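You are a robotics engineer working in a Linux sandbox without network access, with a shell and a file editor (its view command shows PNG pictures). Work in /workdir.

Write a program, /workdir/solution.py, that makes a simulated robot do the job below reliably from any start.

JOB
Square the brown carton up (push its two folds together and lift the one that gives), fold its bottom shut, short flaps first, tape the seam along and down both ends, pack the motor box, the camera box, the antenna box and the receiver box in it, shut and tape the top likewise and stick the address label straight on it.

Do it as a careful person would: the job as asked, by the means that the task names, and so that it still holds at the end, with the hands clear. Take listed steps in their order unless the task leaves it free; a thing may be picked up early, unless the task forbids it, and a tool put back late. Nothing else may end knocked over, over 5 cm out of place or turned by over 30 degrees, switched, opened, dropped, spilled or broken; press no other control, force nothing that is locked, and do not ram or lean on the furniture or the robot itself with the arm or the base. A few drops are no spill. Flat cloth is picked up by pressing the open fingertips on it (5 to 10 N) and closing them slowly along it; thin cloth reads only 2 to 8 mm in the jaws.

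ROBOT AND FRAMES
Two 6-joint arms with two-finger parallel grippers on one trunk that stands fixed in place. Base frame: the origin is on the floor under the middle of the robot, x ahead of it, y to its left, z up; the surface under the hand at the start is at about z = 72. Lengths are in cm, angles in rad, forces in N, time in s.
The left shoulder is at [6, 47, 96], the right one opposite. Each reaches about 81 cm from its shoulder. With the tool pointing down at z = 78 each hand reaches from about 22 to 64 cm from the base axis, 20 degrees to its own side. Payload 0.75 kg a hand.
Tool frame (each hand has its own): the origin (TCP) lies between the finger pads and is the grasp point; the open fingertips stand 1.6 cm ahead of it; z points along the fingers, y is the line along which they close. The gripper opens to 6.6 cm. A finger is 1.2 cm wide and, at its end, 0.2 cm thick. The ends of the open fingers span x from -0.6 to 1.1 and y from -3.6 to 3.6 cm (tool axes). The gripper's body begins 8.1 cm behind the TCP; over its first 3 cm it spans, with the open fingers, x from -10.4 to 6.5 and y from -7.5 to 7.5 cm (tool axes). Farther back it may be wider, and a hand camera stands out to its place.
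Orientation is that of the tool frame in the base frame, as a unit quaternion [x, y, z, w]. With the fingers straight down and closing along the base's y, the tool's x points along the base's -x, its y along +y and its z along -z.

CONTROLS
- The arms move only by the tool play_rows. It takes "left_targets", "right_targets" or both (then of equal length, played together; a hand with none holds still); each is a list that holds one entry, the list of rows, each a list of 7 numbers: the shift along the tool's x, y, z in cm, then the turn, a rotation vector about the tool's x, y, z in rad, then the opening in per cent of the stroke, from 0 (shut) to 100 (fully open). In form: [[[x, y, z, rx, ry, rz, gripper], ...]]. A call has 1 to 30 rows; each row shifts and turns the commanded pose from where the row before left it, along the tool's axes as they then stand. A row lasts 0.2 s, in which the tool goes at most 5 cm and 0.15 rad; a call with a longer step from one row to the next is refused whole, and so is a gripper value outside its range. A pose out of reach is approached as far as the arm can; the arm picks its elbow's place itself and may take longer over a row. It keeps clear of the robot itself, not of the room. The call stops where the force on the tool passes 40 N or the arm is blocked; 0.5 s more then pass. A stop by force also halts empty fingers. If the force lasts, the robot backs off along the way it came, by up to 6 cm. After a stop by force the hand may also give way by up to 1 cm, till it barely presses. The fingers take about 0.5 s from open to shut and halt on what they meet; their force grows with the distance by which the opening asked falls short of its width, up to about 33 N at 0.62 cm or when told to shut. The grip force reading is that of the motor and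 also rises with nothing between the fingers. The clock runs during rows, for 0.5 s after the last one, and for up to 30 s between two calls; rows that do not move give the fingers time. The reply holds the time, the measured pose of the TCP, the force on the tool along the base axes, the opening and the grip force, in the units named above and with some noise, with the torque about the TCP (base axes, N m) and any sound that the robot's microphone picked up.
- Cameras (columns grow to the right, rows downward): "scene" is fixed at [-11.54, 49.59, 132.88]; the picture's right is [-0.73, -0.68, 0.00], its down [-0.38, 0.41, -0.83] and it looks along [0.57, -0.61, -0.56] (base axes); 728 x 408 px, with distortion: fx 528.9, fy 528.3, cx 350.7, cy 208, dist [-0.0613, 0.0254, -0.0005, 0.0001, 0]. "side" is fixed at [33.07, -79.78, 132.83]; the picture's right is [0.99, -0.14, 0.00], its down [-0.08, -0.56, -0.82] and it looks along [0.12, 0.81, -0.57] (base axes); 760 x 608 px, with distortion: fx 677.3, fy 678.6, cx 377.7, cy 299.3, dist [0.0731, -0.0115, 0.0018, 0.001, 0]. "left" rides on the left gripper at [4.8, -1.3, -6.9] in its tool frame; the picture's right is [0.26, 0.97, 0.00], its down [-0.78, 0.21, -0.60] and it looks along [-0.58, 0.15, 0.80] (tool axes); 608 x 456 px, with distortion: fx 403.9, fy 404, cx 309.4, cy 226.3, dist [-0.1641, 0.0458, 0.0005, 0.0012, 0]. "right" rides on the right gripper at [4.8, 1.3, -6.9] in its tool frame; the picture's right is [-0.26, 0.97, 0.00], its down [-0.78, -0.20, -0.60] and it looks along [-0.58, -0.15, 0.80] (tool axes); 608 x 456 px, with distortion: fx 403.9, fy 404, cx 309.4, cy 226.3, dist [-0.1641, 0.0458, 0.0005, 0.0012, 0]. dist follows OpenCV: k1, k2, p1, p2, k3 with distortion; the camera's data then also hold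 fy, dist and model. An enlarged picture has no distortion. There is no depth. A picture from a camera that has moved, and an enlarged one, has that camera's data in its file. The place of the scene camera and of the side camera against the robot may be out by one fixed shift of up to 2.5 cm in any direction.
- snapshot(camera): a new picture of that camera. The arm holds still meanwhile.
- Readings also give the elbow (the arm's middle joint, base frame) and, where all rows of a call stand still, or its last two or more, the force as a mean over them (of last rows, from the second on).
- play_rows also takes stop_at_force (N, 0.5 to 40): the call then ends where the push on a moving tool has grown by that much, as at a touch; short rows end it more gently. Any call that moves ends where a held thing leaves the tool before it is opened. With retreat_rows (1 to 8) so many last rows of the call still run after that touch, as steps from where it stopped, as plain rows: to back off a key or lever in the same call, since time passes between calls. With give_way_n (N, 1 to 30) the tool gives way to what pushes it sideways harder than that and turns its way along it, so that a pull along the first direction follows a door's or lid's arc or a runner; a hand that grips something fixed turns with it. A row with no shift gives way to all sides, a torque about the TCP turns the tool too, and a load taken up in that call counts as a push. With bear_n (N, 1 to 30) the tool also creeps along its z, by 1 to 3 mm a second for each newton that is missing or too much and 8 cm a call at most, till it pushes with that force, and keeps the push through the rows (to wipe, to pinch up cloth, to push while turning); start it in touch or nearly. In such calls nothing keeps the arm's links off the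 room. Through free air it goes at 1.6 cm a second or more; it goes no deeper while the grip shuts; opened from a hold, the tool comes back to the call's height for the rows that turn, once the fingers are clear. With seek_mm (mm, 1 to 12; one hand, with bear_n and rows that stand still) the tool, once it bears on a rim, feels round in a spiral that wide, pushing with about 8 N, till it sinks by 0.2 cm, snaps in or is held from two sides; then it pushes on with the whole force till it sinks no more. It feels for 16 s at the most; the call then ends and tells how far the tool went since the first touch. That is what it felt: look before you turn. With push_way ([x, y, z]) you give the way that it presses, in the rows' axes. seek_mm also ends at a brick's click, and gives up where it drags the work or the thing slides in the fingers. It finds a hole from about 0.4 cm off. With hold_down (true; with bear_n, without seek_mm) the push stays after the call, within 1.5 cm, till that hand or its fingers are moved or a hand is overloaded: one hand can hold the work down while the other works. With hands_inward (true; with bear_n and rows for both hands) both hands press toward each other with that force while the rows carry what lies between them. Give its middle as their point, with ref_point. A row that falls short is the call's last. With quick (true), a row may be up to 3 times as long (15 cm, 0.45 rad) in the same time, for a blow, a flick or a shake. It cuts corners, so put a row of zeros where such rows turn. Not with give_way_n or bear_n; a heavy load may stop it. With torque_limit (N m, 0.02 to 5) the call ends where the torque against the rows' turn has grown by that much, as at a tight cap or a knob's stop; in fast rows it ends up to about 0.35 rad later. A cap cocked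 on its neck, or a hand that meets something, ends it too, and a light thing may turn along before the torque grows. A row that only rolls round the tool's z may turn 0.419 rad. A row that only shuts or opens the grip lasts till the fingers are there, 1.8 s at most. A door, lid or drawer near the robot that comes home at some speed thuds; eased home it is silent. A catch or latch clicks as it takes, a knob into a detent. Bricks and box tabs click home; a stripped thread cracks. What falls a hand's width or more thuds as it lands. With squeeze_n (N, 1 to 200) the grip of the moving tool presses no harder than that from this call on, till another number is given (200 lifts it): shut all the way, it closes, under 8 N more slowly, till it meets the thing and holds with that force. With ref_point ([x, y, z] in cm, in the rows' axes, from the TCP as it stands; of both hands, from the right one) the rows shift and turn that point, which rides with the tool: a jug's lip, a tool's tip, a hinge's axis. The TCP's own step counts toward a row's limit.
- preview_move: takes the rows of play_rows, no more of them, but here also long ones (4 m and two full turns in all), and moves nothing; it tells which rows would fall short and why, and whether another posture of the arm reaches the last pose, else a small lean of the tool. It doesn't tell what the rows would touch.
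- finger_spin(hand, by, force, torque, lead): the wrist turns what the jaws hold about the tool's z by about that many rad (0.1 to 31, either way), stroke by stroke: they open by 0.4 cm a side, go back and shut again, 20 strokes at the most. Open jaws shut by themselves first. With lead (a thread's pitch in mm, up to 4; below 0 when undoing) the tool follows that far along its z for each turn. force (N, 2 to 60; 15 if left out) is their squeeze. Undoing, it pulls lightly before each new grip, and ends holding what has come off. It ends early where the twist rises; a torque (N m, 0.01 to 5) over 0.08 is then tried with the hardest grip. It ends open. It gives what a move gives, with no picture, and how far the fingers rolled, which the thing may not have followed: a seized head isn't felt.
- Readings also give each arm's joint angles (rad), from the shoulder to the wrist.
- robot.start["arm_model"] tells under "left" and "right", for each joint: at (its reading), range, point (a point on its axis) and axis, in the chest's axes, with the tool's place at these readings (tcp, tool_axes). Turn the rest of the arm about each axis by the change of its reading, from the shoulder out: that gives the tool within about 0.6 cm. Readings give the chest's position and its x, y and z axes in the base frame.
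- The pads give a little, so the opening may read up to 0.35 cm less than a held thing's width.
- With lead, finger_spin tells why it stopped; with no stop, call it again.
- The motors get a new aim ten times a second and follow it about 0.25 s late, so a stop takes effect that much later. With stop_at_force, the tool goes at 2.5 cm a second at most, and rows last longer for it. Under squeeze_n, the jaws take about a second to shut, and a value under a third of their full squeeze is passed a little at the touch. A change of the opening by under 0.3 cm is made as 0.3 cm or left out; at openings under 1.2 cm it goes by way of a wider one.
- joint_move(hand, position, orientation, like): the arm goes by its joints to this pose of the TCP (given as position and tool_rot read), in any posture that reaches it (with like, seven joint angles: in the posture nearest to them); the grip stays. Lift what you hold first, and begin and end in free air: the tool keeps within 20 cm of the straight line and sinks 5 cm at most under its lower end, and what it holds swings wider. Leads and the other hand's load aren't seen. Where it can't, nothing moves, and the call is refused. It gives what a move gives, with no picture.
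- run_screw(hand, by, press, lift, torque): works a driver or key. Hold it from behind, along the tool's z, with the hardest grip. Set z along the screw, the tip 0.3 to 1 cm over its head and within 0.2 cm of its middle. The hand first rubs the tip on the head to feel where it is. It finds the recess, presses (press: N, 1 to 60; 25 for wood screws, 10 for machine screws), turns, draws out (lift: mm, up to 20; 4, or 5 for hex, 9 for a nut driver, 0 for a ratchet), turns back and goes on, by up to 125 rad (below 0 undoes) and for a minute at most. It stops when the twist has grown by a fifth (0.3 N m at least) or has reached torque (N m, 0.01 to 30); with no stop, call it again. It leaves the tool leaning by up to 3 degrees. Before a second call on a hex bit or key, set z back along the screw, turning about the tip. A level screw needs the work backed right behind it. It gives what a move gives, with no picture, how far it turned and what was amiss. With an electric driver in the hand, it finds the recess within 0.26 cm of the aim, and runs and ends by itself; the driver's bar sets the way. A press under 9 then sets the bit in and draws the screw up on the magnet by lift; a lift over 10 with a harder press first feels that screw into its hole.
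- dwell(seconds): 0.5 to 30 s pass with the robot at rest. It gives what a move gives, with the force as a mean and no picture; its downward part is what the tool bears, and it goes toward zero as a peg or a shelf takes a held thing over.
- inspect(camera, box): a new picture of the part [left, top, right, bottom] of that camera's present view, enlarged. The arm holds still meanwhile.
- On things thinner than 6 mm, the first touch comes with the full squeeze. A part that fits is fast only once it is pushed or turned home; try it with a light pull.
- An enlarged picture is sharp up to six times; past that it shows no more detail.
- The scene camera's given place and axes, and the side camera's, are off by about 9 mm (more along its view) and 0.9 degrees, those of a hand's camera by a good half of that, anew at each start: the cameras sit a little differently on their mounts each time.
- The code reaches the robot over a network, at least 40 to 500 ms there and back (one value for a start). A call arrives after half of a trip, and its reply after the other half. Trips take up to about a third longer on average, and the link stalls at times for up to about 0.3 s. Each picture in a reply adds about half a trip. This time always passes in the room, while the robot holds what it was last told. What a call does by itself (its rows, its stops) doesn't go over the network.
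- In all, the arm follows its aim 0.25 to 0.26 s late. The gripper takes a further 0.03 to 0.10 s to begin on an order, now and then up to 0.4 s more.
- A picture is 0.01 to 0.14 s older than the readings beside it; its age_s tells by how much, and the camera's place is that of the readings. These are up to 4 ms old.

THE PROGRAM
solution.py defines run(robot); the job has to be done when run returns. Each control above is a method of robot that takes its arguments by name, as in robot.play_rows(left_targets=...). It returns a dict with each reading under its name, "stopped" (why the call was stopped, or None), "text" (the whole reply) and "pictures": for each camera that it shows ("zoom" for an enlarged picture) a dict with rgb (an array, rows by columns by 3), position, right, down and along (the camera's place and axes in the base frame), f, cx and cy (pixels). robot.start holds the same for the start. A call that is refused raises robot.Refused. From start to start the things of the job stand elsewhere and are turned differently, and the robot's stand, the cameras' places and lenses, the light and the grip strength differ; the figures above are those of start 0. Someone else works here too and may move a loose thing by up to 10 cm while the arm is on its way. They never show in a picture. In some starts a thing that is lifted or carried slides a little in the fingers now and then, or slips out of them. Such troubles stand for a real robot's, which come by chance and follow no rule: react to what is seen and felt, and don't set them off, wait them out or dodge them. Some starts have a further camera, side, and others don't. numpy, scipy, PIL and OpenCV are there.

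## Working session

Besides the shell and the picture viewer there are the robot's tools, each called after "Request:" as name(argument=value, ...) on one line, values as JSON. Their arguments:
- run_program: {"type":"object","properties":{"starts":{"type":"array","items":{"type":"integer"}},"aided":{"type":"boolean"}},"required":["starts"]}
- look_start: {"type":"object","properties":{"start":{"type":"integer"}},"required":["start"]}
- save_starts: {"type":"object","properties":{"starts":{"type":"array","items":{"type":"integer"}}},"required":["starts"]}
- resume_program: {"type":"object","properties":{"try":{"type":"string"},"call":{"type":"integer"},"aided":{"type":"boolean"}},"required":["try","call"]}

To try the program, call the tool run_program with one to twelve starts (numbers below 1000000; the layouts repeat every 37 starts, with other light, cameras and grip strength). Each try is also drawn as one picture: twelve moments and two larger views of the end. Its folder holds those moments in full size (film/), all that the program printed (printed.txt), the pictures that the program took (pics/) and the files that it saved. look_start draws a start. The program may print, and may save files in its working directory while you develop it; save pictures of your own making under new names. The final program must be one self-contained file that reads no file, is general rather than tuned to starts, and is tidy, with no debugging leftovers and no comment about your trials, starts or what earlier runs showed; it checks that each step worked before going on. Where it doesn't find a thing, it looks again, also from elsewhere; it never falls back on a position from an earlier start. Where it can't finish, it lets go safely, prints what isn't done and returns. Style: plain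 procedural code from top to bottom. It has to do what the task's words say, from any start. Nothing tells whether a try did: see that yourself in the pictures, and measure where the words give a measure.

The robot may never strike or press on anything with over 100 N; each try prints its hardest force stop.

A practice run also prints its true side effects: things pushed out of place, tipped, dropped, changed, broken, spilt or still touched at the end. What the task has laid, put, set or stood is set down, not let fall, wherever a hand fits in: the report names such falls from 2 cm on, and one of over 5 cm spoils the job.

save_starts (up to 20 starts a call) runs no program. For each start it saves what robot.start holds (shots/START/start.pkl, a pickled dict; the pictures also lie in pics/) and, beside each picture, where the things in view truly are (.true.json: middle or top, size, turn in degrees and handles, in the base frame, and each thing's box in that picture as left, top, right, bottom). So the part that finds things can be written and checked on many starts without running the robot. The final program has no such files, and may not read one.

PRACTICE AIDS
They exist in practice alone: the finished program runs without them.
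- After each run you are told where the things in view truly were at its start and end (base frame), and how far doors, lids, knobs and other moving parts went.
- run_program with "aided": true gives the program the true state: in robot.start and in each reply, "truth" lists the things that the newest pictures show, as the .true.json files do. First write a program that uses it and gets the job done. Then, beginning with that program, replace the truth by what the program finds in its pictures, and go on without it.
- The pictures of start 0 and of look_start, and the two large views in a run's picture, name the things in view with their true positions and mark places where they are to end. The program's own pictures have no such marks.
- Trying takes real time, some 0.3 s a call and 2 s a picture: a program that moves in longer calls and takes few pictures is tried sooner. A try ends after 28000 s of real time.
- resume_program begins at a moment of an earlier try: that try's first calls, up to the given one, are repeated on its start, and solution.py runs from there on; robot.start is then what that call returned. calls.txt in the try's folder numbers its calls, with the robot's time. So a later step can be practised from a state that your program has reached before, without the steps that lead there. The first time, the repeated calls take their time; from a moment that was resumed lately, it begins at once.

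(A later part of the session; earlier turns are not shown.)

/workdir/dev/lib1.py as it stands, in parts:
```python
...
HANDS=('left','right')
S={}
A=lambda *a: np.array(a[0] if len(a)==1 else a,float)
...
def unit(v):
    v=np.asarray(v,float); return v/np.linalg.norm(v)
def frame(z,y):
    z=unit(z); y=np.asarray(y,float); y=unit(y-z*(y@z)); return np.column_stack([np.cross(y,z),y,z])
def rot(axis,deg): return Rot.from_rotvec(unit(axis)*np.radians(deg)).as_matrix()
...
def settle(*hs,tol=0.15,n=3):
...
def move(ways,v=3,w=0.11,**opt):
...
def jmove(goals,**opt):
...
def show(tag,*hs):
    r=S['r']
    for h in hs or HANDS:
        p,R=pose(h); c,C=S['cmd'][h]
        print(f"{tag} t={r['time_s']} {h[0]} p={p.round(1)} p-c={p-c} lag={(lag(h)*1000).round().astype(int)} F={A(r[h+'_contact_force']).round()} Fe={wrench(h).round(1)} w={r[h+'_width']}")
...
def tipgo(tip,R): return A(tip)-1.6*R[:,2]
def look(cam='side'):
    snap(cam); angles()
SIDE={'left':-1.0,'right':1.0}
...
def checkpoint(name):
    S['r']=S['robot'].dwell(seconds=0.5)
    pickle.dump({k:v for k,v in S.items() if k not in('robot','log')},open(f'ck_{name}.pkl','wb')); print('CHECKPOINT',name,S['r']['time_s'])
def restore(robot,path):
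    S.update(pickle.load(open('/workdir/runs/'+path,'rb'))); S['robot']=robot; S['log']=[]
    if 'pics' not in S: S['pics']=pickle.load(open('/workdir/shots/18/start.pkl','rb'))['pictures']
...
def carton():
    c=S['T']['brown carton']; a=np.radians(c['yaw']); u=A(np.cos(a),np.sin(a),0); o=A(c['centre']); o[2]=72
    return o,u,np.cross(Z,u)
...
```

```bash
cd /workdir; ls; ls dev; ls runs | tail -30; cat dev/lib1.py
```

```text
dev
pics
runs
shots
solution.py
start0
v
b
ba.py
ba2.py
ba3.py
base.py
camfit.py
e1.py
e10.py
e11.py
e12.py
e13.py
e14.py
e15.py
e16.py
e17.py
e2.py
e3.py
e4.py
e5.py
e6.py
e7.py
e8.py
e9.py
kp.py
lib0.py
lib1.py
mock.py
mont.py
plot.py
views.py
003_start0
004_start0
005_start10
006_start18
007_start18
008_start18
009_start18
010_start18
011_start18
012_start18
013_start18
014_start18
015_start18
016_start18
017_start18
018_start18
019_start18
020_start18
021_start18
022_start18
023_start18
024_start18
025_start18
026_start18
import numpy as np, cv2, json, pickle, re
from scipy.spatial.transform import Rotation as Rot
np.set_printoptions(precision=2,suppress=True,linewidth=200)
HANDS=('left','right')
S={}
A=lambda *a: np.array(a[0] if len(a)==1 else a,float)
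Z=A(0,0,1)
def unit(v):
    v=np.asarray(v,float); return v/np.linalg.norm(v)
def frame(z,y):
    z=unit(z); y=np.asarray(y,float); y=unit(y-z*(y@z)); return np.column_stack([np.cross(y,z),y,z])
def rot(axis,deg): return Rot.from_rotvec(unit(axis)*np.radians(deg)).as_matrix()
def rvec(R): return Rot.from_matrix(R).as_rotvec()
FRIC=A(0.001,0.0115,0.0095,0.004,0.0065,0.002)
KP=A(66,250,290,25,100,5)
def read_pose(h,r=None):
    r=r or S['r']; return A(r[h+'_position']),Rot.from_quat(r[h+'_tool_rot']).as_matrix()
def read_q(h,r=None):
    q=joints(h,r); p,R=read_pose(h,r); P,Q=fk(h,q); J=jac(h,q); J=J*A(1,1,1,20,20,20)[:,None]
    e=np.r_[p-P,20*rvec(R@Q.T)]
    return q+np.linalg.solve(J.T@J+4*np.eye(6),J.T@e)
def pose(h,r=None): return fk(h,read_q(h,r)+S['off'][h])
def init(robot,off=None):
    S['robot']=robot; S['r']=robot.start; S['T']={}; S['pics']=robot.start['pictures']
    S['off']=off or {h:np.zeros(6) for h in HANDS}
    S['log']=[]; S['fric']={h:FRIC.copy() for h in HANDS}; S['bias']={h:np.zeros(6) for h in HANDS}; S['dir']={h:np.zeros(6) for h in HANDS}
    S['sent']={}; S['q']={}; S['cmd']={}
    for h in HANDS: anchor(h)
    S['g']={h:min(100,robot.start[h+'_width']/6.6*100) for h in HANDS}
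    note(robot.start)
def anchor(h):
    S['sent'][h]=read_pose(h); S['q'][h]=read_q(h)+S['off'][h]; S['cmd'][h]=fk(h,S['q'][h]); S['dir'][h]=np.zeros(6)
def note(r):
    for t in r.get('truth') or []: S['T'][t['name']]=t
def interp(a,b,v=3,w=0.12,n=None):
    (p0,R0,g0),(p1,R1,g1)=a,b
    rv=rvec(R0.T@R1)
    n=n or int(max(np.linalg.norm(p1-p0)/v,np.linalg.norm(rv)/w))+1
    return [(p0+(p1-p0)*k/n,R0@Rot.from_rotvec(rv*k/n).as_matrix(),g1) for k in range(1,n+1)]
def steps(a,b,v,w): return len(interp(a,b,v,w))
class Unreachable(Exception): pass
def play(paths,learn=False,**opt):
    n=max(len(p) for p in paths.values()); Q={}
    for h,path in paths.items():
        q=S['q'][h]; Q[h]=[]
        for p,R,g in path+[path[-1]]*(n-len(path)):
            q=ik(h,p,R,q)
            if margin(q)<0: raise Unreachable(f'{h} {p} {R[:,2]} {q}')
            Q[h].append((q,g))
    return play_q(Q,learn,**opt)
def play_q(Q,learn=False,F=None,**opt):
    n=max(len(x) for x in Q.values()); i=0; again=0; F0=dict(S.setdefault('F',{h:np.zeros(3) for h in HANDS})); F={**F0,**(F or {})}
    for h in HANDS:
        if h not in Q and not opt: Q={**Q,h:[(S['q'][h],S['g'][h])]*n}; S['dir'][h]=np.zeros(6)
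    while i<n:
        kw={}; m=min(30,n-i)
        for h in Q:
            rows=[]
            for j,(q,g) in enumerate(Q[h][i:i+30]):
                S['dir'][h]=np.clip(S['dir'][h]+(q-S['q'][h])/0.002,-1,1); S['q'][h]=q
                S['F'][h]=F0[h]+(A(F[h])-F0[h])*(i+j+1)/n
                p,R=fk(h,q-S['off'][h]+S['bias'][h]+S['fric'][h]*S['dir'][h]+jac(h,q)[:3].T@S['F'][h]/100/KP); p0,R0=S['sent'][h]
                d=R0.T@(p-p0); r=rvec(R0.T@R); k=min(1,4.9/max(np.linalg.norm(d),1e-6),0.148/max(np.linalg.norm(r),1e-6))
                rows.append([float(x) for x in list(k*d)+list(k*r)+[g]]); S['sent'][h]=(p0+R0@d*k,R0@Rot.from_rotvec(k*r).as_matrix())
            S['cmd'][h]=fk(h,q); S['g'][h]=g; kw[h+'_targets']=[rows]
        r=S['r']=S['robot'].play_rows(**kw,**opt)
        S['log'].append(dict(r={k:v for k,v in r.items() if k not in('pictures','text')},sent=dict(S['sent']),q=dict(S['q']),dir=dict(S['dir'])))
        if r['stopped']:
            print('  stopped:',r['stopped'])
            for h in HANDS: anchor(h)
            if 'held thing' in r['stopped'] and again<4:
                again+=1; i+=int(re.search(r'row (\d+)',r['stopped'])[1])-1; continue
            S['F']={h:np.zeros(3) for h in HANDS}
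            return r
        i+=m
    if learn:
        for h in Q:
            adapt(h,0.6)
    return r
def adapt(h,gain):
    d=S['dir'][h]; e=gain*lag(h)*(np.abs(d)>0.9)
    S['bias'][h]=np.clip(S['bias'][h]+0.65*e,-0.05,0.05); S['fric'][h]=np.clip(S['fric'][h]+0.35*e*d,0.4*FRIC,2*FRIC+0.006)
def lag(h): return S['q'][h]-read_q(h)-S['off'][h]
def settle(*hs,tol=0.15,n=3):
    for k in range(n):
        todo=[h for h in hs if np.linalg.norm(pose(h)[0]-S['cmd'][h][0])>tol or np.abs(lag(h)).max()>0.015]
        if not todo: return
        Q={}
        for h in todo:
            e=lag(h); d=S['dir'][h]
            adapt(h,0.8)
            S['dir'][h]=np.where(np.abs(e)>0.0015,np.sign(e),0.0); Q[h]=[(S['q'][h],S['g'][h])]
        play_q(Q)
def move(ways,v=3,w=0.11,**opt):
    "ways: hand -> list of (p,R,g) waypoints (None keeps); equal lengths are synchronised"
    cur={h:(*S['cmd'][h],S['g'][h]) for h in ways}; paths={h:[] for h in ways}
    for k in range(max(len(x) for x in ways.values())):
        nxt={}
        for h in ways:
            t=ways[h][min(k,len(ways[h])-1)]
            nxt[h]=tuple(c if x is None else (A(x) if j==0 else x) for j,(c,x) in enumerate(zip(cur[h],t)))
        n=max(steps(cur[h],nxt[h],v,w) for h in ways)
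        for h in ways: paths[h]+=interp(cur[h],nxt[h],n=n)
        cur=nxt
    return play(paths,**opt)
def jmove(goals,**opt):
    Q={}; tq={}
    for h,(p,R,g) in goals.items():
        tq[h]=ik(h,p,R)
        if margin(tq[h])<0: raise Unreachable(f'{h} {p} {R[:,2]} {tq[h]}')
    n=2
    while True:
        Q={h:[(S['q'][h]+(tq[h]-S['q'][h])*k/n,S['g'][h] if goals[h][2] is None else goals[h][2]) for k in range(n+1)] for h in goals}
        F=[[fk(h,q) for q,g in Q[h]] for h in goals]
        worst=max(max(np.linalg.norm(a[0]-b[0])/3.5,np.linalg.norm(rvec(a[1].T@b[1]))/0.11) for f in F for a,b in zip(f,f[1:]))
        if worst<=1: return play_q({h:Q[h][1:] for h in Q},**opt)
        n=int(n*worst)+1
def go(h,p=None,R=None,g=None,**opt): return move({h:[(p,R,g)]},**opt)
def shift(h,d,**opt): return go(h,S['cmd'][h][0]+A(d),**opt)
def hold(h,g=None,n=3,**opt):
    return play({h:[(*S['cmd'][h],S['g'][h] if g is None else g)]*n},**opt)
def wrench(h):
    J=jac(h,S['q'][h]); J[:3]/=100
    return -np.linalg.lstsq(J[:3].T/KP[:,None]/(FRIC[:,None]+0.002),lag(h)/(FRIC+0.002),rcond=None)[0]
def show(tag,*hs):
    r=S['r']
    for h in hs or HANDS:
        p,R=pose(h); c,C=S['cmd'][h]
        print(f"{tag} t={r['time_s']} {h[0]} p={p.round(1)} p-c={p-c} lag={(lag(h)*1000).round().astype(int)} F={A(r[h+'_contact_force']).round()} Fe={wrench(h).round(1)} w={r[h+'_width']}")
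def snap(cam):
    r=S['robot'].snapshot(camera=cam); note(r); return r['pictures'][cam]
def zoom(cam,P,half,pic=None):
    p=pic or S['pics'][cam]
    d=A(P)-p['position']; z=d@p['along']; u=p['cx']+p['f']*(d@p['right'])/z; v=p['cy']+p['f']*(d@p['down'])/z
    H,W=p['rgb'].shape[:2]; w=half*p['f']/z
    r=S['robot'].inspect(camera=cam,box=[max(0,u-w),max(0,v-w*H/W),min(W,u+w),min(H,v+w*H/W)]); note(r)
    return r['pictures']['zoom']
def angles():
    T=S['T']; ab={'left':'L','right':'R','front':'F','back':'B','bottom':'b','top':'t','wall':'W','flap':''}
    c=T.get('brown carton',{})
    print('   carton',c.get('centre'),c.get('yaw'),c.get('tilt'),' '.join(''.join(ab[w] for w in n.split()[2:])+'=%g'%t['now'] for n,t in sorted(T.items()) if 'now' in t and n.startswith('brown')))
def tipgo(tip,R): return A(tip)-1.6*R[:,2]
def look(cam='side'):
    snap(cam); angles()
SIDE={'left':-1.0,'right':1.0}
QLO=A(-3.054,-1.815,0.035,-3.054,-1.833,-3.054); QHI=A(3.054,1.222,3.107,3.054,2.199,3.054)
M0=A([[0,0,1],[0,1,0],[-1,0,0]])
def rx(a): c,s=np.cos(a),np.sin(a); return A([[1,0,0],[0,c,-s],[0,s,c]])
def ry(a): c,s=np.cos(a),np.sin(a); return A([[c,0,s],[0,1,0],[-s,0,c]])
def rz(a): c,s=np.cos(a),np.sin(a); return A([[c,-s,0],[s,c,0],[0,0,1]])
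L1,L2,L3,KINK=30.58,30.0,19.98,0.1962
def joints(h,r=None): return A((r or S['r'])[h+'_joint angles'])[[0,1,3,4,5,6]]
def chain(h,q):
    s=SIDE[h]; sh=A(6,-47*s,96); R1=rz(s*q[0])
    el=sh+R1@ry(q[1]+KINK)@A(0,0,L1); R3=R1@ry(q[1]+q[2]-np.pi/2)
    wr=el+L2*R3[:,0]; R4=R3@rx(s*q[3]); R6=R4@ry(q[4])@rx(s*q[5])
    return wr+L3*R6[:,0],R6@M0,[sh,sh,el,wr,wr,wr],[s*Z,R1[:,1],R1[:,1],s*R3[:,0],R4[:,1],s*R6[:,0]]
def fk(h,q): return chain(h,q)[:2]
def jac(h,q):
    p,R,pts,ax=chain(h,q)
    return np.column_stack([np.r_[np.cross(a,p-o),a] for o,a in zip(pts,ax)])
def ik(h,p,R,near=None):
    s=SIDE[h]; w=A(p)-L3*R[:,2]-A(6,-47*s,96); d=np.linalg.norm(w)
    if d>L1+L2-0.05 or d<8: return None
    az=np.arctan2(w[1],w[0]); rad=np.hypot(w[0],w[1])
    a=np.arctan2(rad,w[2])-np.arccos((L1**2+d*d-L2**2)/(2*L1*d))
    b=np.arctan2(L1*np.cos(a)-w[2],rad-L1*np.sin(a))
    W=(rz(az)@ry(b)).T@R@M0.T
    q5=np.arccos(np.clip(W[0,0],-1,1)); q4=np.arctan2(W[1,0],-W[2,0]); q6=np.arctan2(W[0,1],W[0,2])
    wrap=lambda x:(x+np.pi)%(2*np.pi)-np.pi
    sols=[A(s*az,a-KINK,b-a+KINK+np.pi/2,s*wrap(q4+k),f*q5,s*wrap(q6+k)) for k,f in ((0,1),(np.pi,-1))]
    if near is None: return sols[0]
    for q in sols: q[[3,5]]=near[[3,5]]+wrap(q[[3,5]]-near[[3,5]])
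    return min(sols,key=lambda q:np.abs(q-near).sum())
def margin(q): return -1 if q is None else float(np.minimum(q-QLO,QHI-q).min())
CAMP={'left':A(4.8,-1.3,-6.9),'right':A(4.8,1.3,-6.9)}
CAMA={'left':unit([-0.58,0.15,0.8]),'right':unit([-0.58,-0.15,0.8])}

OFF18={'left':np.radians([0.3,0,0.15,-0.88,-1.52,-1.3]),'right':np.radians([0,0.22,-0.56,-0.22,0.06,-1.08])}

MOUNT18={'left':A(0.6,-0.58,-0.68,0.32,1.34,-1.86),'right':A(-0.55,-0.12,0.53,0.03,-0.3,0)}
OFF18={'left':np.radians([0.31,0.01,0.15,-0.88,-1.52,-2.71]),'right':np.radians([-0.01,0.22,-0.56,-0.22,0.06,-1.08])}
def camR(p): return np.column_stack([p['right'],p['down'],p['along']])
def true_pic(h,p,r=None,mount=None):
    m=(mount or MOUNT18)[h]; p0,R0=read_pose(h,r); p1,R1=pose(h,r); p=dict(p)
    p['position']=p1+R1@(R0.T@(p['position']-p0)+m[:3]); R=R1@R0.T@camR(p)@Rot.from_rotvec(np.radians(m[3:])).as_matrix()
    p['right'],p['down'],p['along']=R.T; return p
def proj(P,p):
    d=(A(P)-p['position'])@camR(p); x=d[...,:2]/np.maximum(d[...,2:],1e-3); k=p.get('dist')
    if k is not None:
        r2=np.minimum((x**2).sum(-1,keepdims=True),4); xy=x[...,:1]*x[...,1:]
        x=x*(1+k[0]*r2+k[1]*r2**2)+2*xy*[k[2],k[3]]+(r2+2*x**2)*[k[3],k[2]]
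    return x*[p['f'],p.get('fy',p['f'])]+[p['cx'],p['cy']]
def ortho(p,o,ex,ey,w,h,s=20):
    i,j=np.meshgrid(np.arange(int(w*s))/s,np.arange(int(h*s))/s)
    q=proj(A(o)+i[...,None]*ex+j[...,None]*ey,p).astype('f4')
    return cv2.remap(p['rgb'],q[...,0],q[...,1],cv2.INTER_CUBIC)
def checkpoint(name):
    S['r']=S['robot'].dwell(seconds=0.5)
    pickle.dump({k:v for k,v in S.items() if k not in('robot','log')},open(f'ck_{name}.pkl','wb')); print('CHECKPOINT',name,S['r']['time_s'])
def restore(robot,path):
    S.update(pickle.load(open('/workdir/runs/'+path,'rb'))); S['robot']=robot; S['log']=[]
    if 'pics' not in S: S['pics']=pickle.load(open('/workdir/shots/18/start.pkl','rb'))['pictures']
def run(robot):
    try: main(robot)
    finally: pickle.dump(S['log'],open('log.pkl','wb'))
def gun(tag=''):
    t=S['T']['red tape gun']; print('  gun',tag,t['centre'],t['yaw'],t['tilt'],t['handles'],t['foot_top_z'])
def aim(h,tgt,al,d,y=(0,1,0),g=100):
    C=frame(CAMA[h],[0,1,0]); R=frame(al,y)@C.T
    return A(tgt)-unit(al)*d-R@CAMP[h],R,g
def rest(*a,**k): return S['robot'].dwell(*a,**k)
def carton():
    c=S['T']['brown carton']; a=np.radians(c['yaw']); u=A(np.cos(a),np.sin(a),0); o=A(c['centre']); o[2]=72
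    return o,u,np.cross(Z,u)
def wall(): return S['T']['brown carton left wall']['now']

def truth_box():
    T=S['T']; g=lambda n:A(T['brown carton'+n]['centre'])
    return g
```

```bash
cd /workdir; cat dev/e13.py; echo ------; cat dev/e14.py; echo ------; cat dev/e17.py; echo -----; cat dev/mock.py; cat dev/b
```

```text
def main(robot):
    restore(robot,'020_start18/ck_rest.pkl')
    o,u,v=carton(); th=wall()
    t=np.radians(28); RR=frame(-u*np.sin(t)-Z*np.cos(t),-u); w=3.6; g=w/6.6*100
    tcp=lambda tip: tip-1.6*RR[:,2]+w/2*RR[:,1]
    def arc(x,out=0,down=1.0):
        x=np.radians(x); return tcp(o+11*u+0.4*Z+14.9*(np.cos(x)*u+np.sin(x)*Z)+out*u-down*Z)
    jmove({'right':(arc(th,2.5)+5*Z,RR,g)},learn=True); go('right',arc(th,2,0.7),learn=True); show('pre','right'); look()
    last=th
    for x in (60,88):
        move({'right':[(arc(y,-0.8,0.7),None,None) for y in np.linspace(last,x,5)[1:]]},v=1); last=x; show('th%d'%x,'right'); look()
    go('right',arc(88,-0.8,2.4),v=0.5); show('press','right'); look()
    checkpoint('sq')
    shift('left',-6*u+14*Z); look()
    for x in (105,120,135,150):
        move({'right':[(arc(y,np.interp(y,[88,120],[-0.8,1]),np.interp(y,[88,120,150],[2.4,1.8,1.2])),None,None) for y in np.linspace(last,x,5)[1:]]},v=1); last=x; show('th%d'%x,'right'); look()
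    checkpoint('over')
    for x in (120,90):
        move({'right':[(arc(y,1+(150-y)/30,1.2-(150-y)/40),None,None) for y in np.linspace(last,x,5)[1:]]},v=1); last=x; show('th%d'%x,'right'); look()
    shift('right',5*u+2*Z,v=1); look(); shift('right',5*u+4*Z); look()
    checkpoint('free')
------
def main(robot):
    restore(robot,'022_start18/ck_free.pkl')
    o,u,v=carton(); M=o+7.85*Z-0.2*u*0
    def hands(M,u,phi,t,gap=0,off=0.0):
        out={}
        for h in HANDS:
            s=SIDE[h]; Q=rot(u,phi); e=Q@Z; d=Q@np.cross(Z,u); a=np.radians(t)
            R=frame(-s*u*np.cos(a)-e*np.sin(a),-s*d)
            out[h]=(tipgo(M+s*(11.37+gap)*u+off*e,R),R,100)
        return out
    def run_(lst,**k): return move({h:[x[h] for x in lst] for h in HANDS},**k)
    jmove(hands(M+10*Z,u,0,30,4),learn=True); run_([hands(M,u,0,30,1.5,1)],learn=True); settle(*HANDS); show('pre'); look()
    run_([hands(M,u,0,30,0.3,1)],v=0.5); run_([hands(M,u,0,30,0.3,1)]*4,F={'left':7*u,'right':-7*u}); show('clamp'); look()
    checkpoint('clamp')
    run_([hands(M+8*Z,u,0,30,0.3,1)],v=1.5); show('lift'); look()
    M2=A(38,-4,84.6); u2=A(0,-1,0)
    for k0,k1 in ((0,0.5),(0.5,1)):
        run_([hands((M+8*Z)*(1-k)+(M2+3.3*Z)*k,unit(u*(1-k)+u2*k),-90*k,30-40*k,0.3,1) for k in np.linspace(k0,k1,6)[1:]],v=1.5,w=0.08,F={'left':7*u2,'right':-7*u2}); show('turn'); look()
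    run_([hands(M2,u2,-90,-10,0.3,1)],v=0.7); show('down'); look()
    run_([hands(M2,u2,-90,-10,0.3,1)]*3,F={h:np.zeros(3) for h in HANDS}); run_([hands(M2,u2,-90,-10,4,1),hands(M2+16*Z,u2,-90,-10,5,1)]); look()
    for n,t in S['T'].items():
        if n.startswith('brown'): print(n,t['centre'],t.get('size'),t.get('yaw'),t.get('tilt'))
    checkpoint('stood')
------
def main(robot):
    restore(robot,'022_start18/ck_free.pkl')
    def hands(M,u,phi,t,gap=0,off=0.0,g=100):
        out={}
        for h in HANDS:
            s=SIDE[h]; Q=rot(u,phi); e=Q@Z; d=Q@np.cross(Z,u); a=np.radians(t)
            R=frame(-s*u*np.cos(a)-e*np.sin(a),-s*d)
            out[h]=(tipgo(M+s*(11.37+gap)*u+off*e,R),R,g)
        return out
    def run_(lst,**k): return move({h:[x[h] for x in lst] for h in HANDS},**k)
    o,u,v=carton(); M=o+7.85*Z
    jmove(hands(M+10*Z,u,0,30,4),learn=True); F0={h:np.zeros(3) for h in HANDS}
    for t,g,off in ((10,80,2),(30,0,1),(30,60,1),(45,60,1)):
        o,u,v=carton(); M=o+7.85*Z; print('---',t,g)
        run_([hands(M,u,0,t,2,off,g)],learn=True); settle(*HANDS)
        run_([hands(M,u,0,t,0.4,off,g)],v=0.5); run_([hands(M,u,0,t,0.4,off,g)]*4,F={'left':4*u,'right':-4*u}); show('clamp'); look()
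        run_([hands(M+2*Z,u,0,t,0.4,off,g)],v=0.7); show('up'); look(); rest(seconds=2); look()
        run_([hands(M,u,0,t,0.4,off,g)],v=0.7); run_([hands(M,u,0,t,2,off,g)],F=F0); look()
-----
#!/usr/bin/env python3
"kinematic dry run: mock.py START [ck.pkl]"
import sys,os,runpy,pickle,json,glob,copy,numpy as np
from scipy.spatial.transform import Rotation as Rot
sys.path.insert(0,'/workdir/dev'); import lib1 as L
s=sys.argv[1]; os.chdir('/tmp')
class Refused(Exception): pass
class Robot:
    Refused=Refused
    def __init__(s_):
        s_.start=pickle.load(open(f'/workdir/shots/{s}/start.pkl','rb'))
        s_.start['truth']=[t for f in glob.glob(f'/workdir/shots/{s}/pics/*.true.json') for t in json.load(open(f))['things']]+[{"name": "red tape gun", "centre": [43.9,-42.8, 74.9], "size": [30.7, 12.5, 5.8], "yaw": 5.0, "tilt": 0, "handles": [[34.5, -43.2, 74.9]]}]
        s_.r={k:v for k,v in s_.start.items() if k not in('pictures','truth')}; s_.r['pictures']={}; s_.P={h:L.read_pose(h,s_.r) for h in L.HANDS}; s_.n=0
        if len(sys.argv)>2:
            c=pickle.load(open('/workdir/runs/'+sys.argv[2],'rb')); s_.r=c['r']; s_.P=dict(c['sent'])
    def play_rows(s_,**kw):
        r=s_.r=copy.deepcopy(s_.r); s_.n+=1
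        for h in L.HANDS:
            rows=kw.get(h+'_targets')
            if not rows: continue
            p,R=s_.P[h]; q=L.joints(h,r); assert len(rows[0])<=30
            for x in rows[0]:
                x=np.array(x); assert np.linalg.norm(x[:3])<=5 and (np.linalg.norm(x[3:6])<=0.15 or np.linalg.norm(x[3:5])<1e-6 and abs(x[5])<0.419),x
                p=p+R@x[:3]; R=R@Rot.from_rotvec(x[3:6]).as_matrix(); q2=L.ik(h,p,R,q)
                if q2 is None: print('MOCK: out of reach',h,p); continue
                if np.abs(q2-q).max()>0.35: print('MOCK: joint jump',h,q,q2)
                q=q2
            s_.P[h]=(p,R); r[h+'_position']=list(p); r[h+'_tool_rot']=list(Rot.from_matrix(R).as_quat()); r[h+'_joint angles']=list(np.insert(q,2,0)); r[h+'_width']=x[6]*.066
            n=len(rows[0])
        r['time_s']=round(r['time_s']+0.2*n+0.6,1); return r
    def snapshot(s_,camera): return dict(s_.r,pictures={camera:s_.start['pictures'][camera]})
    def inspect(s_,camera,box): return dict(s_.r,pictures={'zoom':s_.start['pictures'][camera]})
    def dwell(s_,seconds): return s_.r
R=Robot(); runpy.run_path('/workdir/solution.py')['run'](R); print('MOCK OK',R.n,'calls',R.r['time_s'],'s')
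#!/bin/bash
# b lib exp
cd /workdir; cat "$@" > solution.py; python3 -c "import ast;ast.parse(open('solution.py').read())"; date +%H:%M:%S
```

View /workdir/start0/pics/000_side.png

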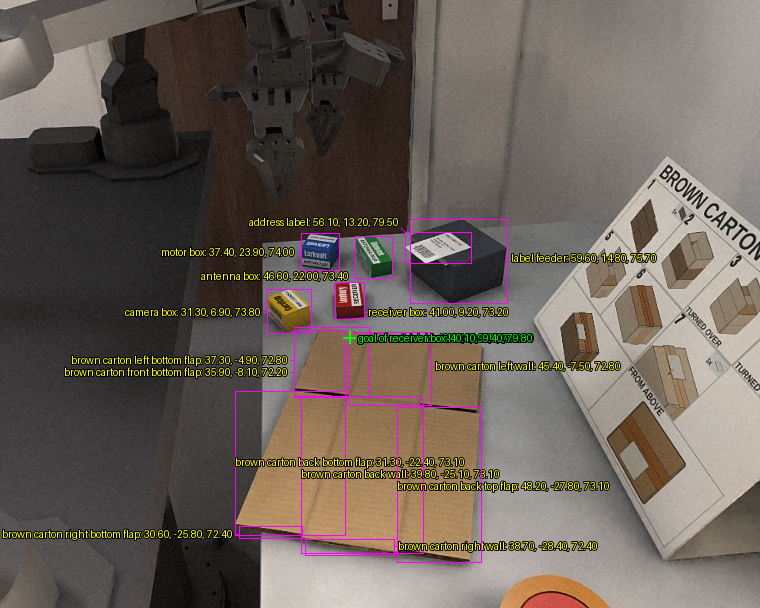

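```bash
cd /workdir; cat > dev/e18.py <<'EOF'
def hands(M,u,phi,t,gap=0,off=0.0,g=80):
    out={}
    for h in HANDS:
        s=SIDE[h]; Q=rot(u,phi); e=Q@Z; d=Q@np.cross(Z,u); a=np.radians(t)
        R=frame(-s*u*np.cos(a)-e*np.sin(a),-s*d)
        out[h]=(tipgo(M+s*(11.37+gap)*u+off*e,R),R,g)
    return out
def run_(lst,**k): return move({h:[x[h] for x in lst] for h in HANDS},**k)
def main(robot):
    restore(robot,'022_start18/ck_free.pkl')
    o,u,v=carton(); M=o+7.85*Z; f=5; off=0.8
    jmove(hands(M+10*Z,u,0,30,4),learn=True); run_([hands(M,u,0,10,2,off)],learn=True); settle(*HANDS)
    run_([hands(M,u,0,10,0.4,off)],v=0.5); run_([hands(M,u,0,10,0.4,off)]*4,F={'left':f*u,'right':-f*u}); show('clamp'); look()
    run_([hands(M+8*Z,u,0,10,0.4,off)],v=1.5); show('lift'); look()
    M2=A(38,-4,84.6); u2=A(0,-1,0)
    for k0,k1 in ((0,0.5),(0.5,1)):
        run_([hands((M+8*Z)*(1-k)+(M2+3.3*Z)*k,unit(u*(1-k)+u2*k),-90*k,10-10*k,0.4,off) for k in np.linspace(k0,k1,6)[1:]],v=1.5,w=0.08,F={'left':f*u2,'right':-f*u2}); show('turn'); look()
    run_([hands(M2,u2,-90,0,0.4,off)],v=0.7); show('down'); look()
    run_([hands(M2,u2,-90,0,0.4,off)]*3,F={h:np.zeros(3) for h in HANDS}); run_([hands(M2,u2,-90,0,4,off),hands(M2+16*Z,u2,-90,0,5,off)]); look()
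    for n,t in S['T'].items():
        if n.startswith('brown'): print(n,t.get('centre'),t.get('size'),t.get('yaw'),t.get('tilt'))
    checkpoint('stood')
EOF
dev/b dev/lib1.py dev/e18.py; python3 dev/mock.py 18 022_start18/ck_free.pkl 2>&1| grep -i -E "mock|error|unreach"
```

```text
00:50:18
MOCK OK 13 calls 101.5 s
```

Request:
resume_program(try="022_start18", call=56, aided=true)

```text
start 18: the program ran to its end; ended at 108 s after 19 calls; force stops 0; side effects: none; picture: runs/027_start18/film.png
truly, at the start (base frame, cm): brown carton middle [41.5, -1.5, 72.2], turned -90.0 degrees; motor box middle [36.5, 33.3, 74.0], turned 87.0 degrees; brown carton inside top [37.0, -1.5, 79.8], turned -90.0 degrees; camera box middle [29.5, 20.0, 73.8], turned -96.0 degrees; antenna box middle [44.6, 27.9, 73.4], turned 112.0 degrees; receiver box middle [38.5, 18.8, 73.2], turned -4.0 degrees; address label middle [51.8, 27.0, 79.5], turned -90.0 degrees; brown carton left bottom flap middle [33.0, 2.0, 72.8], turned to 0.0 degrees (shut 90.0, open 0.0); label feeder middle [55.6, 27.0, 75.7], turned -90.0 degrees; brown carton front bottom flap middle [32.6, -1.5, 72.2], turned to 0.0 degrees (shut 90.0, open 0.0); brown carton left wall middle [41.5, 2.0, 72.8], turned to 2.0 degrees (shut 90.0, open 0.0); brown carton back bottom flap middle [32.6, -16.5, 73.1], turned to 0.0 degrees (shut 90.0, open 0.0); brown carton back wall middle [41.5, -16.5, 73.1], turned to 178.0 degrees (shut 90.0, open 0.0); brown carton left top flap middle [50.0, 2.0, 72.8], turned to 0.0 degrees (shut 90.0, open 0.0); brown carton front top flap middle [50.4, -1.5, 72.2], turned to 0.0 degrees (shut 90.0, open 0.0); brown carton back top flap middle [50.4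, -16.5, 73.1], turned to 0.0 degrees (shut 90.0, open 0.0)
truly, at the end (base frame, cm): brown carton middle [37.9, -3.9, 72.2], turned -88.0 degrees; motor box middle [36.5, 33.3, 74.0], turned 87.0 degrees; camera box middle [29.5, 20.0, 73.8], turned -96.0 degrees; antenna box middle [44.6, 27.9, 73.4], turned 112.0 degrees; receiver box middle [38.5, 18.8, 73.2], turned -4.0 degrees; address label middle [51.8, 27.0, 79.5], turned -90.0 degrees; brown carton right wall middle [38.3, -15.1, 79.9], turned to 89.1 degrees (shut 90.0, open 0.0); brown carton left wall middle [37.4, 7.2, 79.9], turned to 89.1 degrees (shut 90.0, open 0.0); brown carton back wall middle [37.9, -4.1, 87.5], turned to 90.9 degrees (shut 90.0, open 0.0); brown carton left top flap middle [45.9, 7.6, 79.9], turned to -0.0 degrees (shut 90.0, open 0.0); brown carton right bottom flap middle [29.8, -15.5, 79.8], turned to -0.0 degrees (shut 90.0, open 0.0); brown carton right top flap middle [46.8, -14.8, 79.8], turned to -0.1 degrees (shut 90.0, open 0.0); brown carton back top flap middle [46.7, -3.7, 87.5], turned to 0.0 degrees (shut 90.0, open 0.0); brown carton left bottom flap middle [28.9, 6.9, 79.9], turned to 0.0 degrees (shut 90.0, open 0.0); brown carton back bottom flap middle [29.0, -4.4, 87.5], turned to 0.0 degrees (shut 90.0, open 0.0); label feeder middle [55.6, 27.0, 75.7], turned -90.0 degrees
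truly, parts that move: brown carton left bottom flap turns from 90 (shut) to 0 (open) degrees: 0 at the start, 0 to 0 on the way, 0 at the end; brown carton front bottom flap turns from 90 (shut) to 0 (open) degrees: 0 at the start, 0 to 0.4 on the way, 0.4 at the end; brown carton left wall turns from 90 (shut) to 0 (open) degrees: 2 at the start, 2 to 89.7 on the way, 89.1 at the end; brown carton back bottom flap turns from 90 (shut) to 0 (open) degrees: 0 at the start, 0 to 0 on the way, 0 at the end; brown carton back wall turns from 90 (shut) to 0 (open) degrees: 178 at the start, 90.3 to 178 on the way, 90.9 at the end; brown carton left top flap turns from 90 (shut) to 0 (open) degrees: 0 at the start, 0 to 0 on the way, -0 at the end; brown carton front top flap turns from 90 (shut) to 0 (open) degrees: 0 at the start, 0 to 5.9 on the way, 5.9 at the end; brown carton back top flap turns from 90 (shut) to 0 (open) degrees: 0 at the start, 0 to 0 on the way, 0 at the end
arton [41.7, -4.5, 72.2] -97.0 0 Bb=0 Bt=0 BW=92 Fb=0.4 Ft=0.2 Lb=0 Lt=0 LW=88 Rb=-0 Rt=-0.1 RW=88
lift t=92.6 l p=[42.9  8.2 88.4] p-c=[-0.31 -0.31 -0.55] lag=[-9 -9  1  0  6  1] F=[ 13.  -2. -10.] Fe=[ 1.9 -3.6 -3.3] w=5.25
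lift t=92.6 r p=[ 39.6 -17.7  88.8] p-c=[-0.33  0.29 -0.14] lag=[-9  0 -1  5  4 -9] F=[  9.  -1. -10.] Fe=[ 0.5  2.2 -2.2] w=5.3
   carton [41.4, -4.7, 79.9] -97.0 1 Bb=0 Bt=0 BW=92.1 Fb=0.4 Ft=0.2 Lb=0 Lt=0 LW=87.9 Rb=-0 Rt=-0.1 RW=87.9
turn t=95.9 l p=[41.1  8.6 88.5] p-c=[-0.22 -0.4  -0.03] lag=[-10  -1   2  -6   4  -2] F=[3. 1. 2.] Fe=[ 1.4 -3.4 -1.5] w=5.26
turn t=95.9 r p=[ 39.  -17.5  88.2] p-c=[-0.68  0.27 -0.32] lag=[-10  -3  -5  13   0  -1] F=[-8. -5.  7.] Fe=[-1.5  0.6 -0.9] w=5.3
   carton [37.5, -4.0, 78.4] -94.0 13 Bb=0 Bt=0 BW=91.6 Fb=0.4 Ft=0.2 Lb=0 Lt=0 LW=88.4 Rb=-0 Rt=-0.1 RW=88.4
turn t=99.4 l p=[38.6  9.1 87.9] p-c=[-0.18 -0.31 -0.  ] lag=[-10  -1   0 -11   2   6] F=[  9.  -1. -10.] Fe=[ 1.6 -3.9 -0.5] w=5.26
turn t=99.4 r p=[ 38.5 -17.   87.8] p-c=[-0.33  0.34 -0.12] lag=[-10  -6   4   4  -4  -2] F=[ 1. -3.  3.] Fe=[-0.8  1.2  0.7] w=5.3
   carton [32.7, -4.0, 80.0] -89.0 40 Bb=0 Bt=0 BW=90.3 Fb=0.4 Ft=0.2 Lb=0 Lt=0 LW=89.7 Rb=-0 Rt=-0.1 RW=89.7
down t=101.7 l p=[38.6  9.  84.7] p-c=[-0.2  -0.32  0.14] lag=[-10   5  -2  -7   5   9] F=[-7.  7.  7.] Fe=[ 1.4 -3.6 -1.2] w=5.24
down t=101.7 r p=[ 38.3 -17.   84.6] p-c=[-0.48  0.35 -0.04] lag=[-11  -4   1   5  -7   7] F=[-8. -6.  8.] Fe=[-1.4  1.   2.3] w=5.32
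   carton [35.1, -4.0, 75.3] -89.0 18 Bb=0 Bt=0 BW=90.3 Fb=0.4 Ft=5.9 Lb=0 Lt=-0 LW=89.7 Rb=-0 Rt=-0.1 RW=89.7
   carton [37.9, -3.9, 72.2] -88.0 0 Bb=0 Bt=0 BW=90.9 Fb=0.4 Ft=5.9 Lb=0 Lt=-0 LW=89.1 Rb=-0 Rt=-0.1 RW=89.1
brown carton [37.9, -3.9, 72.2] [22.0, 10.1, 0.4] -88.0 0
brown carton inside None [20.8, 13.8] -88.0 None
brown carton left bottom flap [28.9, 6.9, 79.9] None None None
brown carton front bottom flap [32.9, -3.4, 72.2] None None None
brown carton left wall [37.4, 7.2, 79.9] None None None
brown carton back bottom flap [29.0, -4.4, 87.5] None None None
brown carton back wall [37.9, -4.1, 87.5] None None None
brown carton left top flap [45.9, 7.6, 79.9] None None None
brown carton front top flap [43.6, -3.8, 73.0] None None None
brown carton back top flap [46.7, -3.7, 87.5] None None None
brown carton right bottom flap [29.8, -15.5, 79.8] None None None
brown carton right wall [38.3, -15.1, 79.9] None None None
brown carton right top flap [46.8, -14.8, 79.8] None None None
CHECKPOINT stood 107.8
```

```bash
cd /workdir; sed -i 's/out\[h\]=(tipgo(M+s\*(11.37+gap)\*u+off\*e,R),R,g)/out[h]=(tipgo(M+s*(11.37+gap)*u+off*e,R),R,100 if s>0 else 0)/' dev/e18.py; sed -i 's/        if n.startswith(.brown.): print.*/        pass/' dev/e18.py; dev/b dev/lib1.py dev/e18.py; python3 dev/mock.py 18 022_start18/ck_free.pkl 2>&1| grep -i -E "mock|error|unreach"
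```

```text
00:52:06
MOCK OK 13 calls 101.5 s
```

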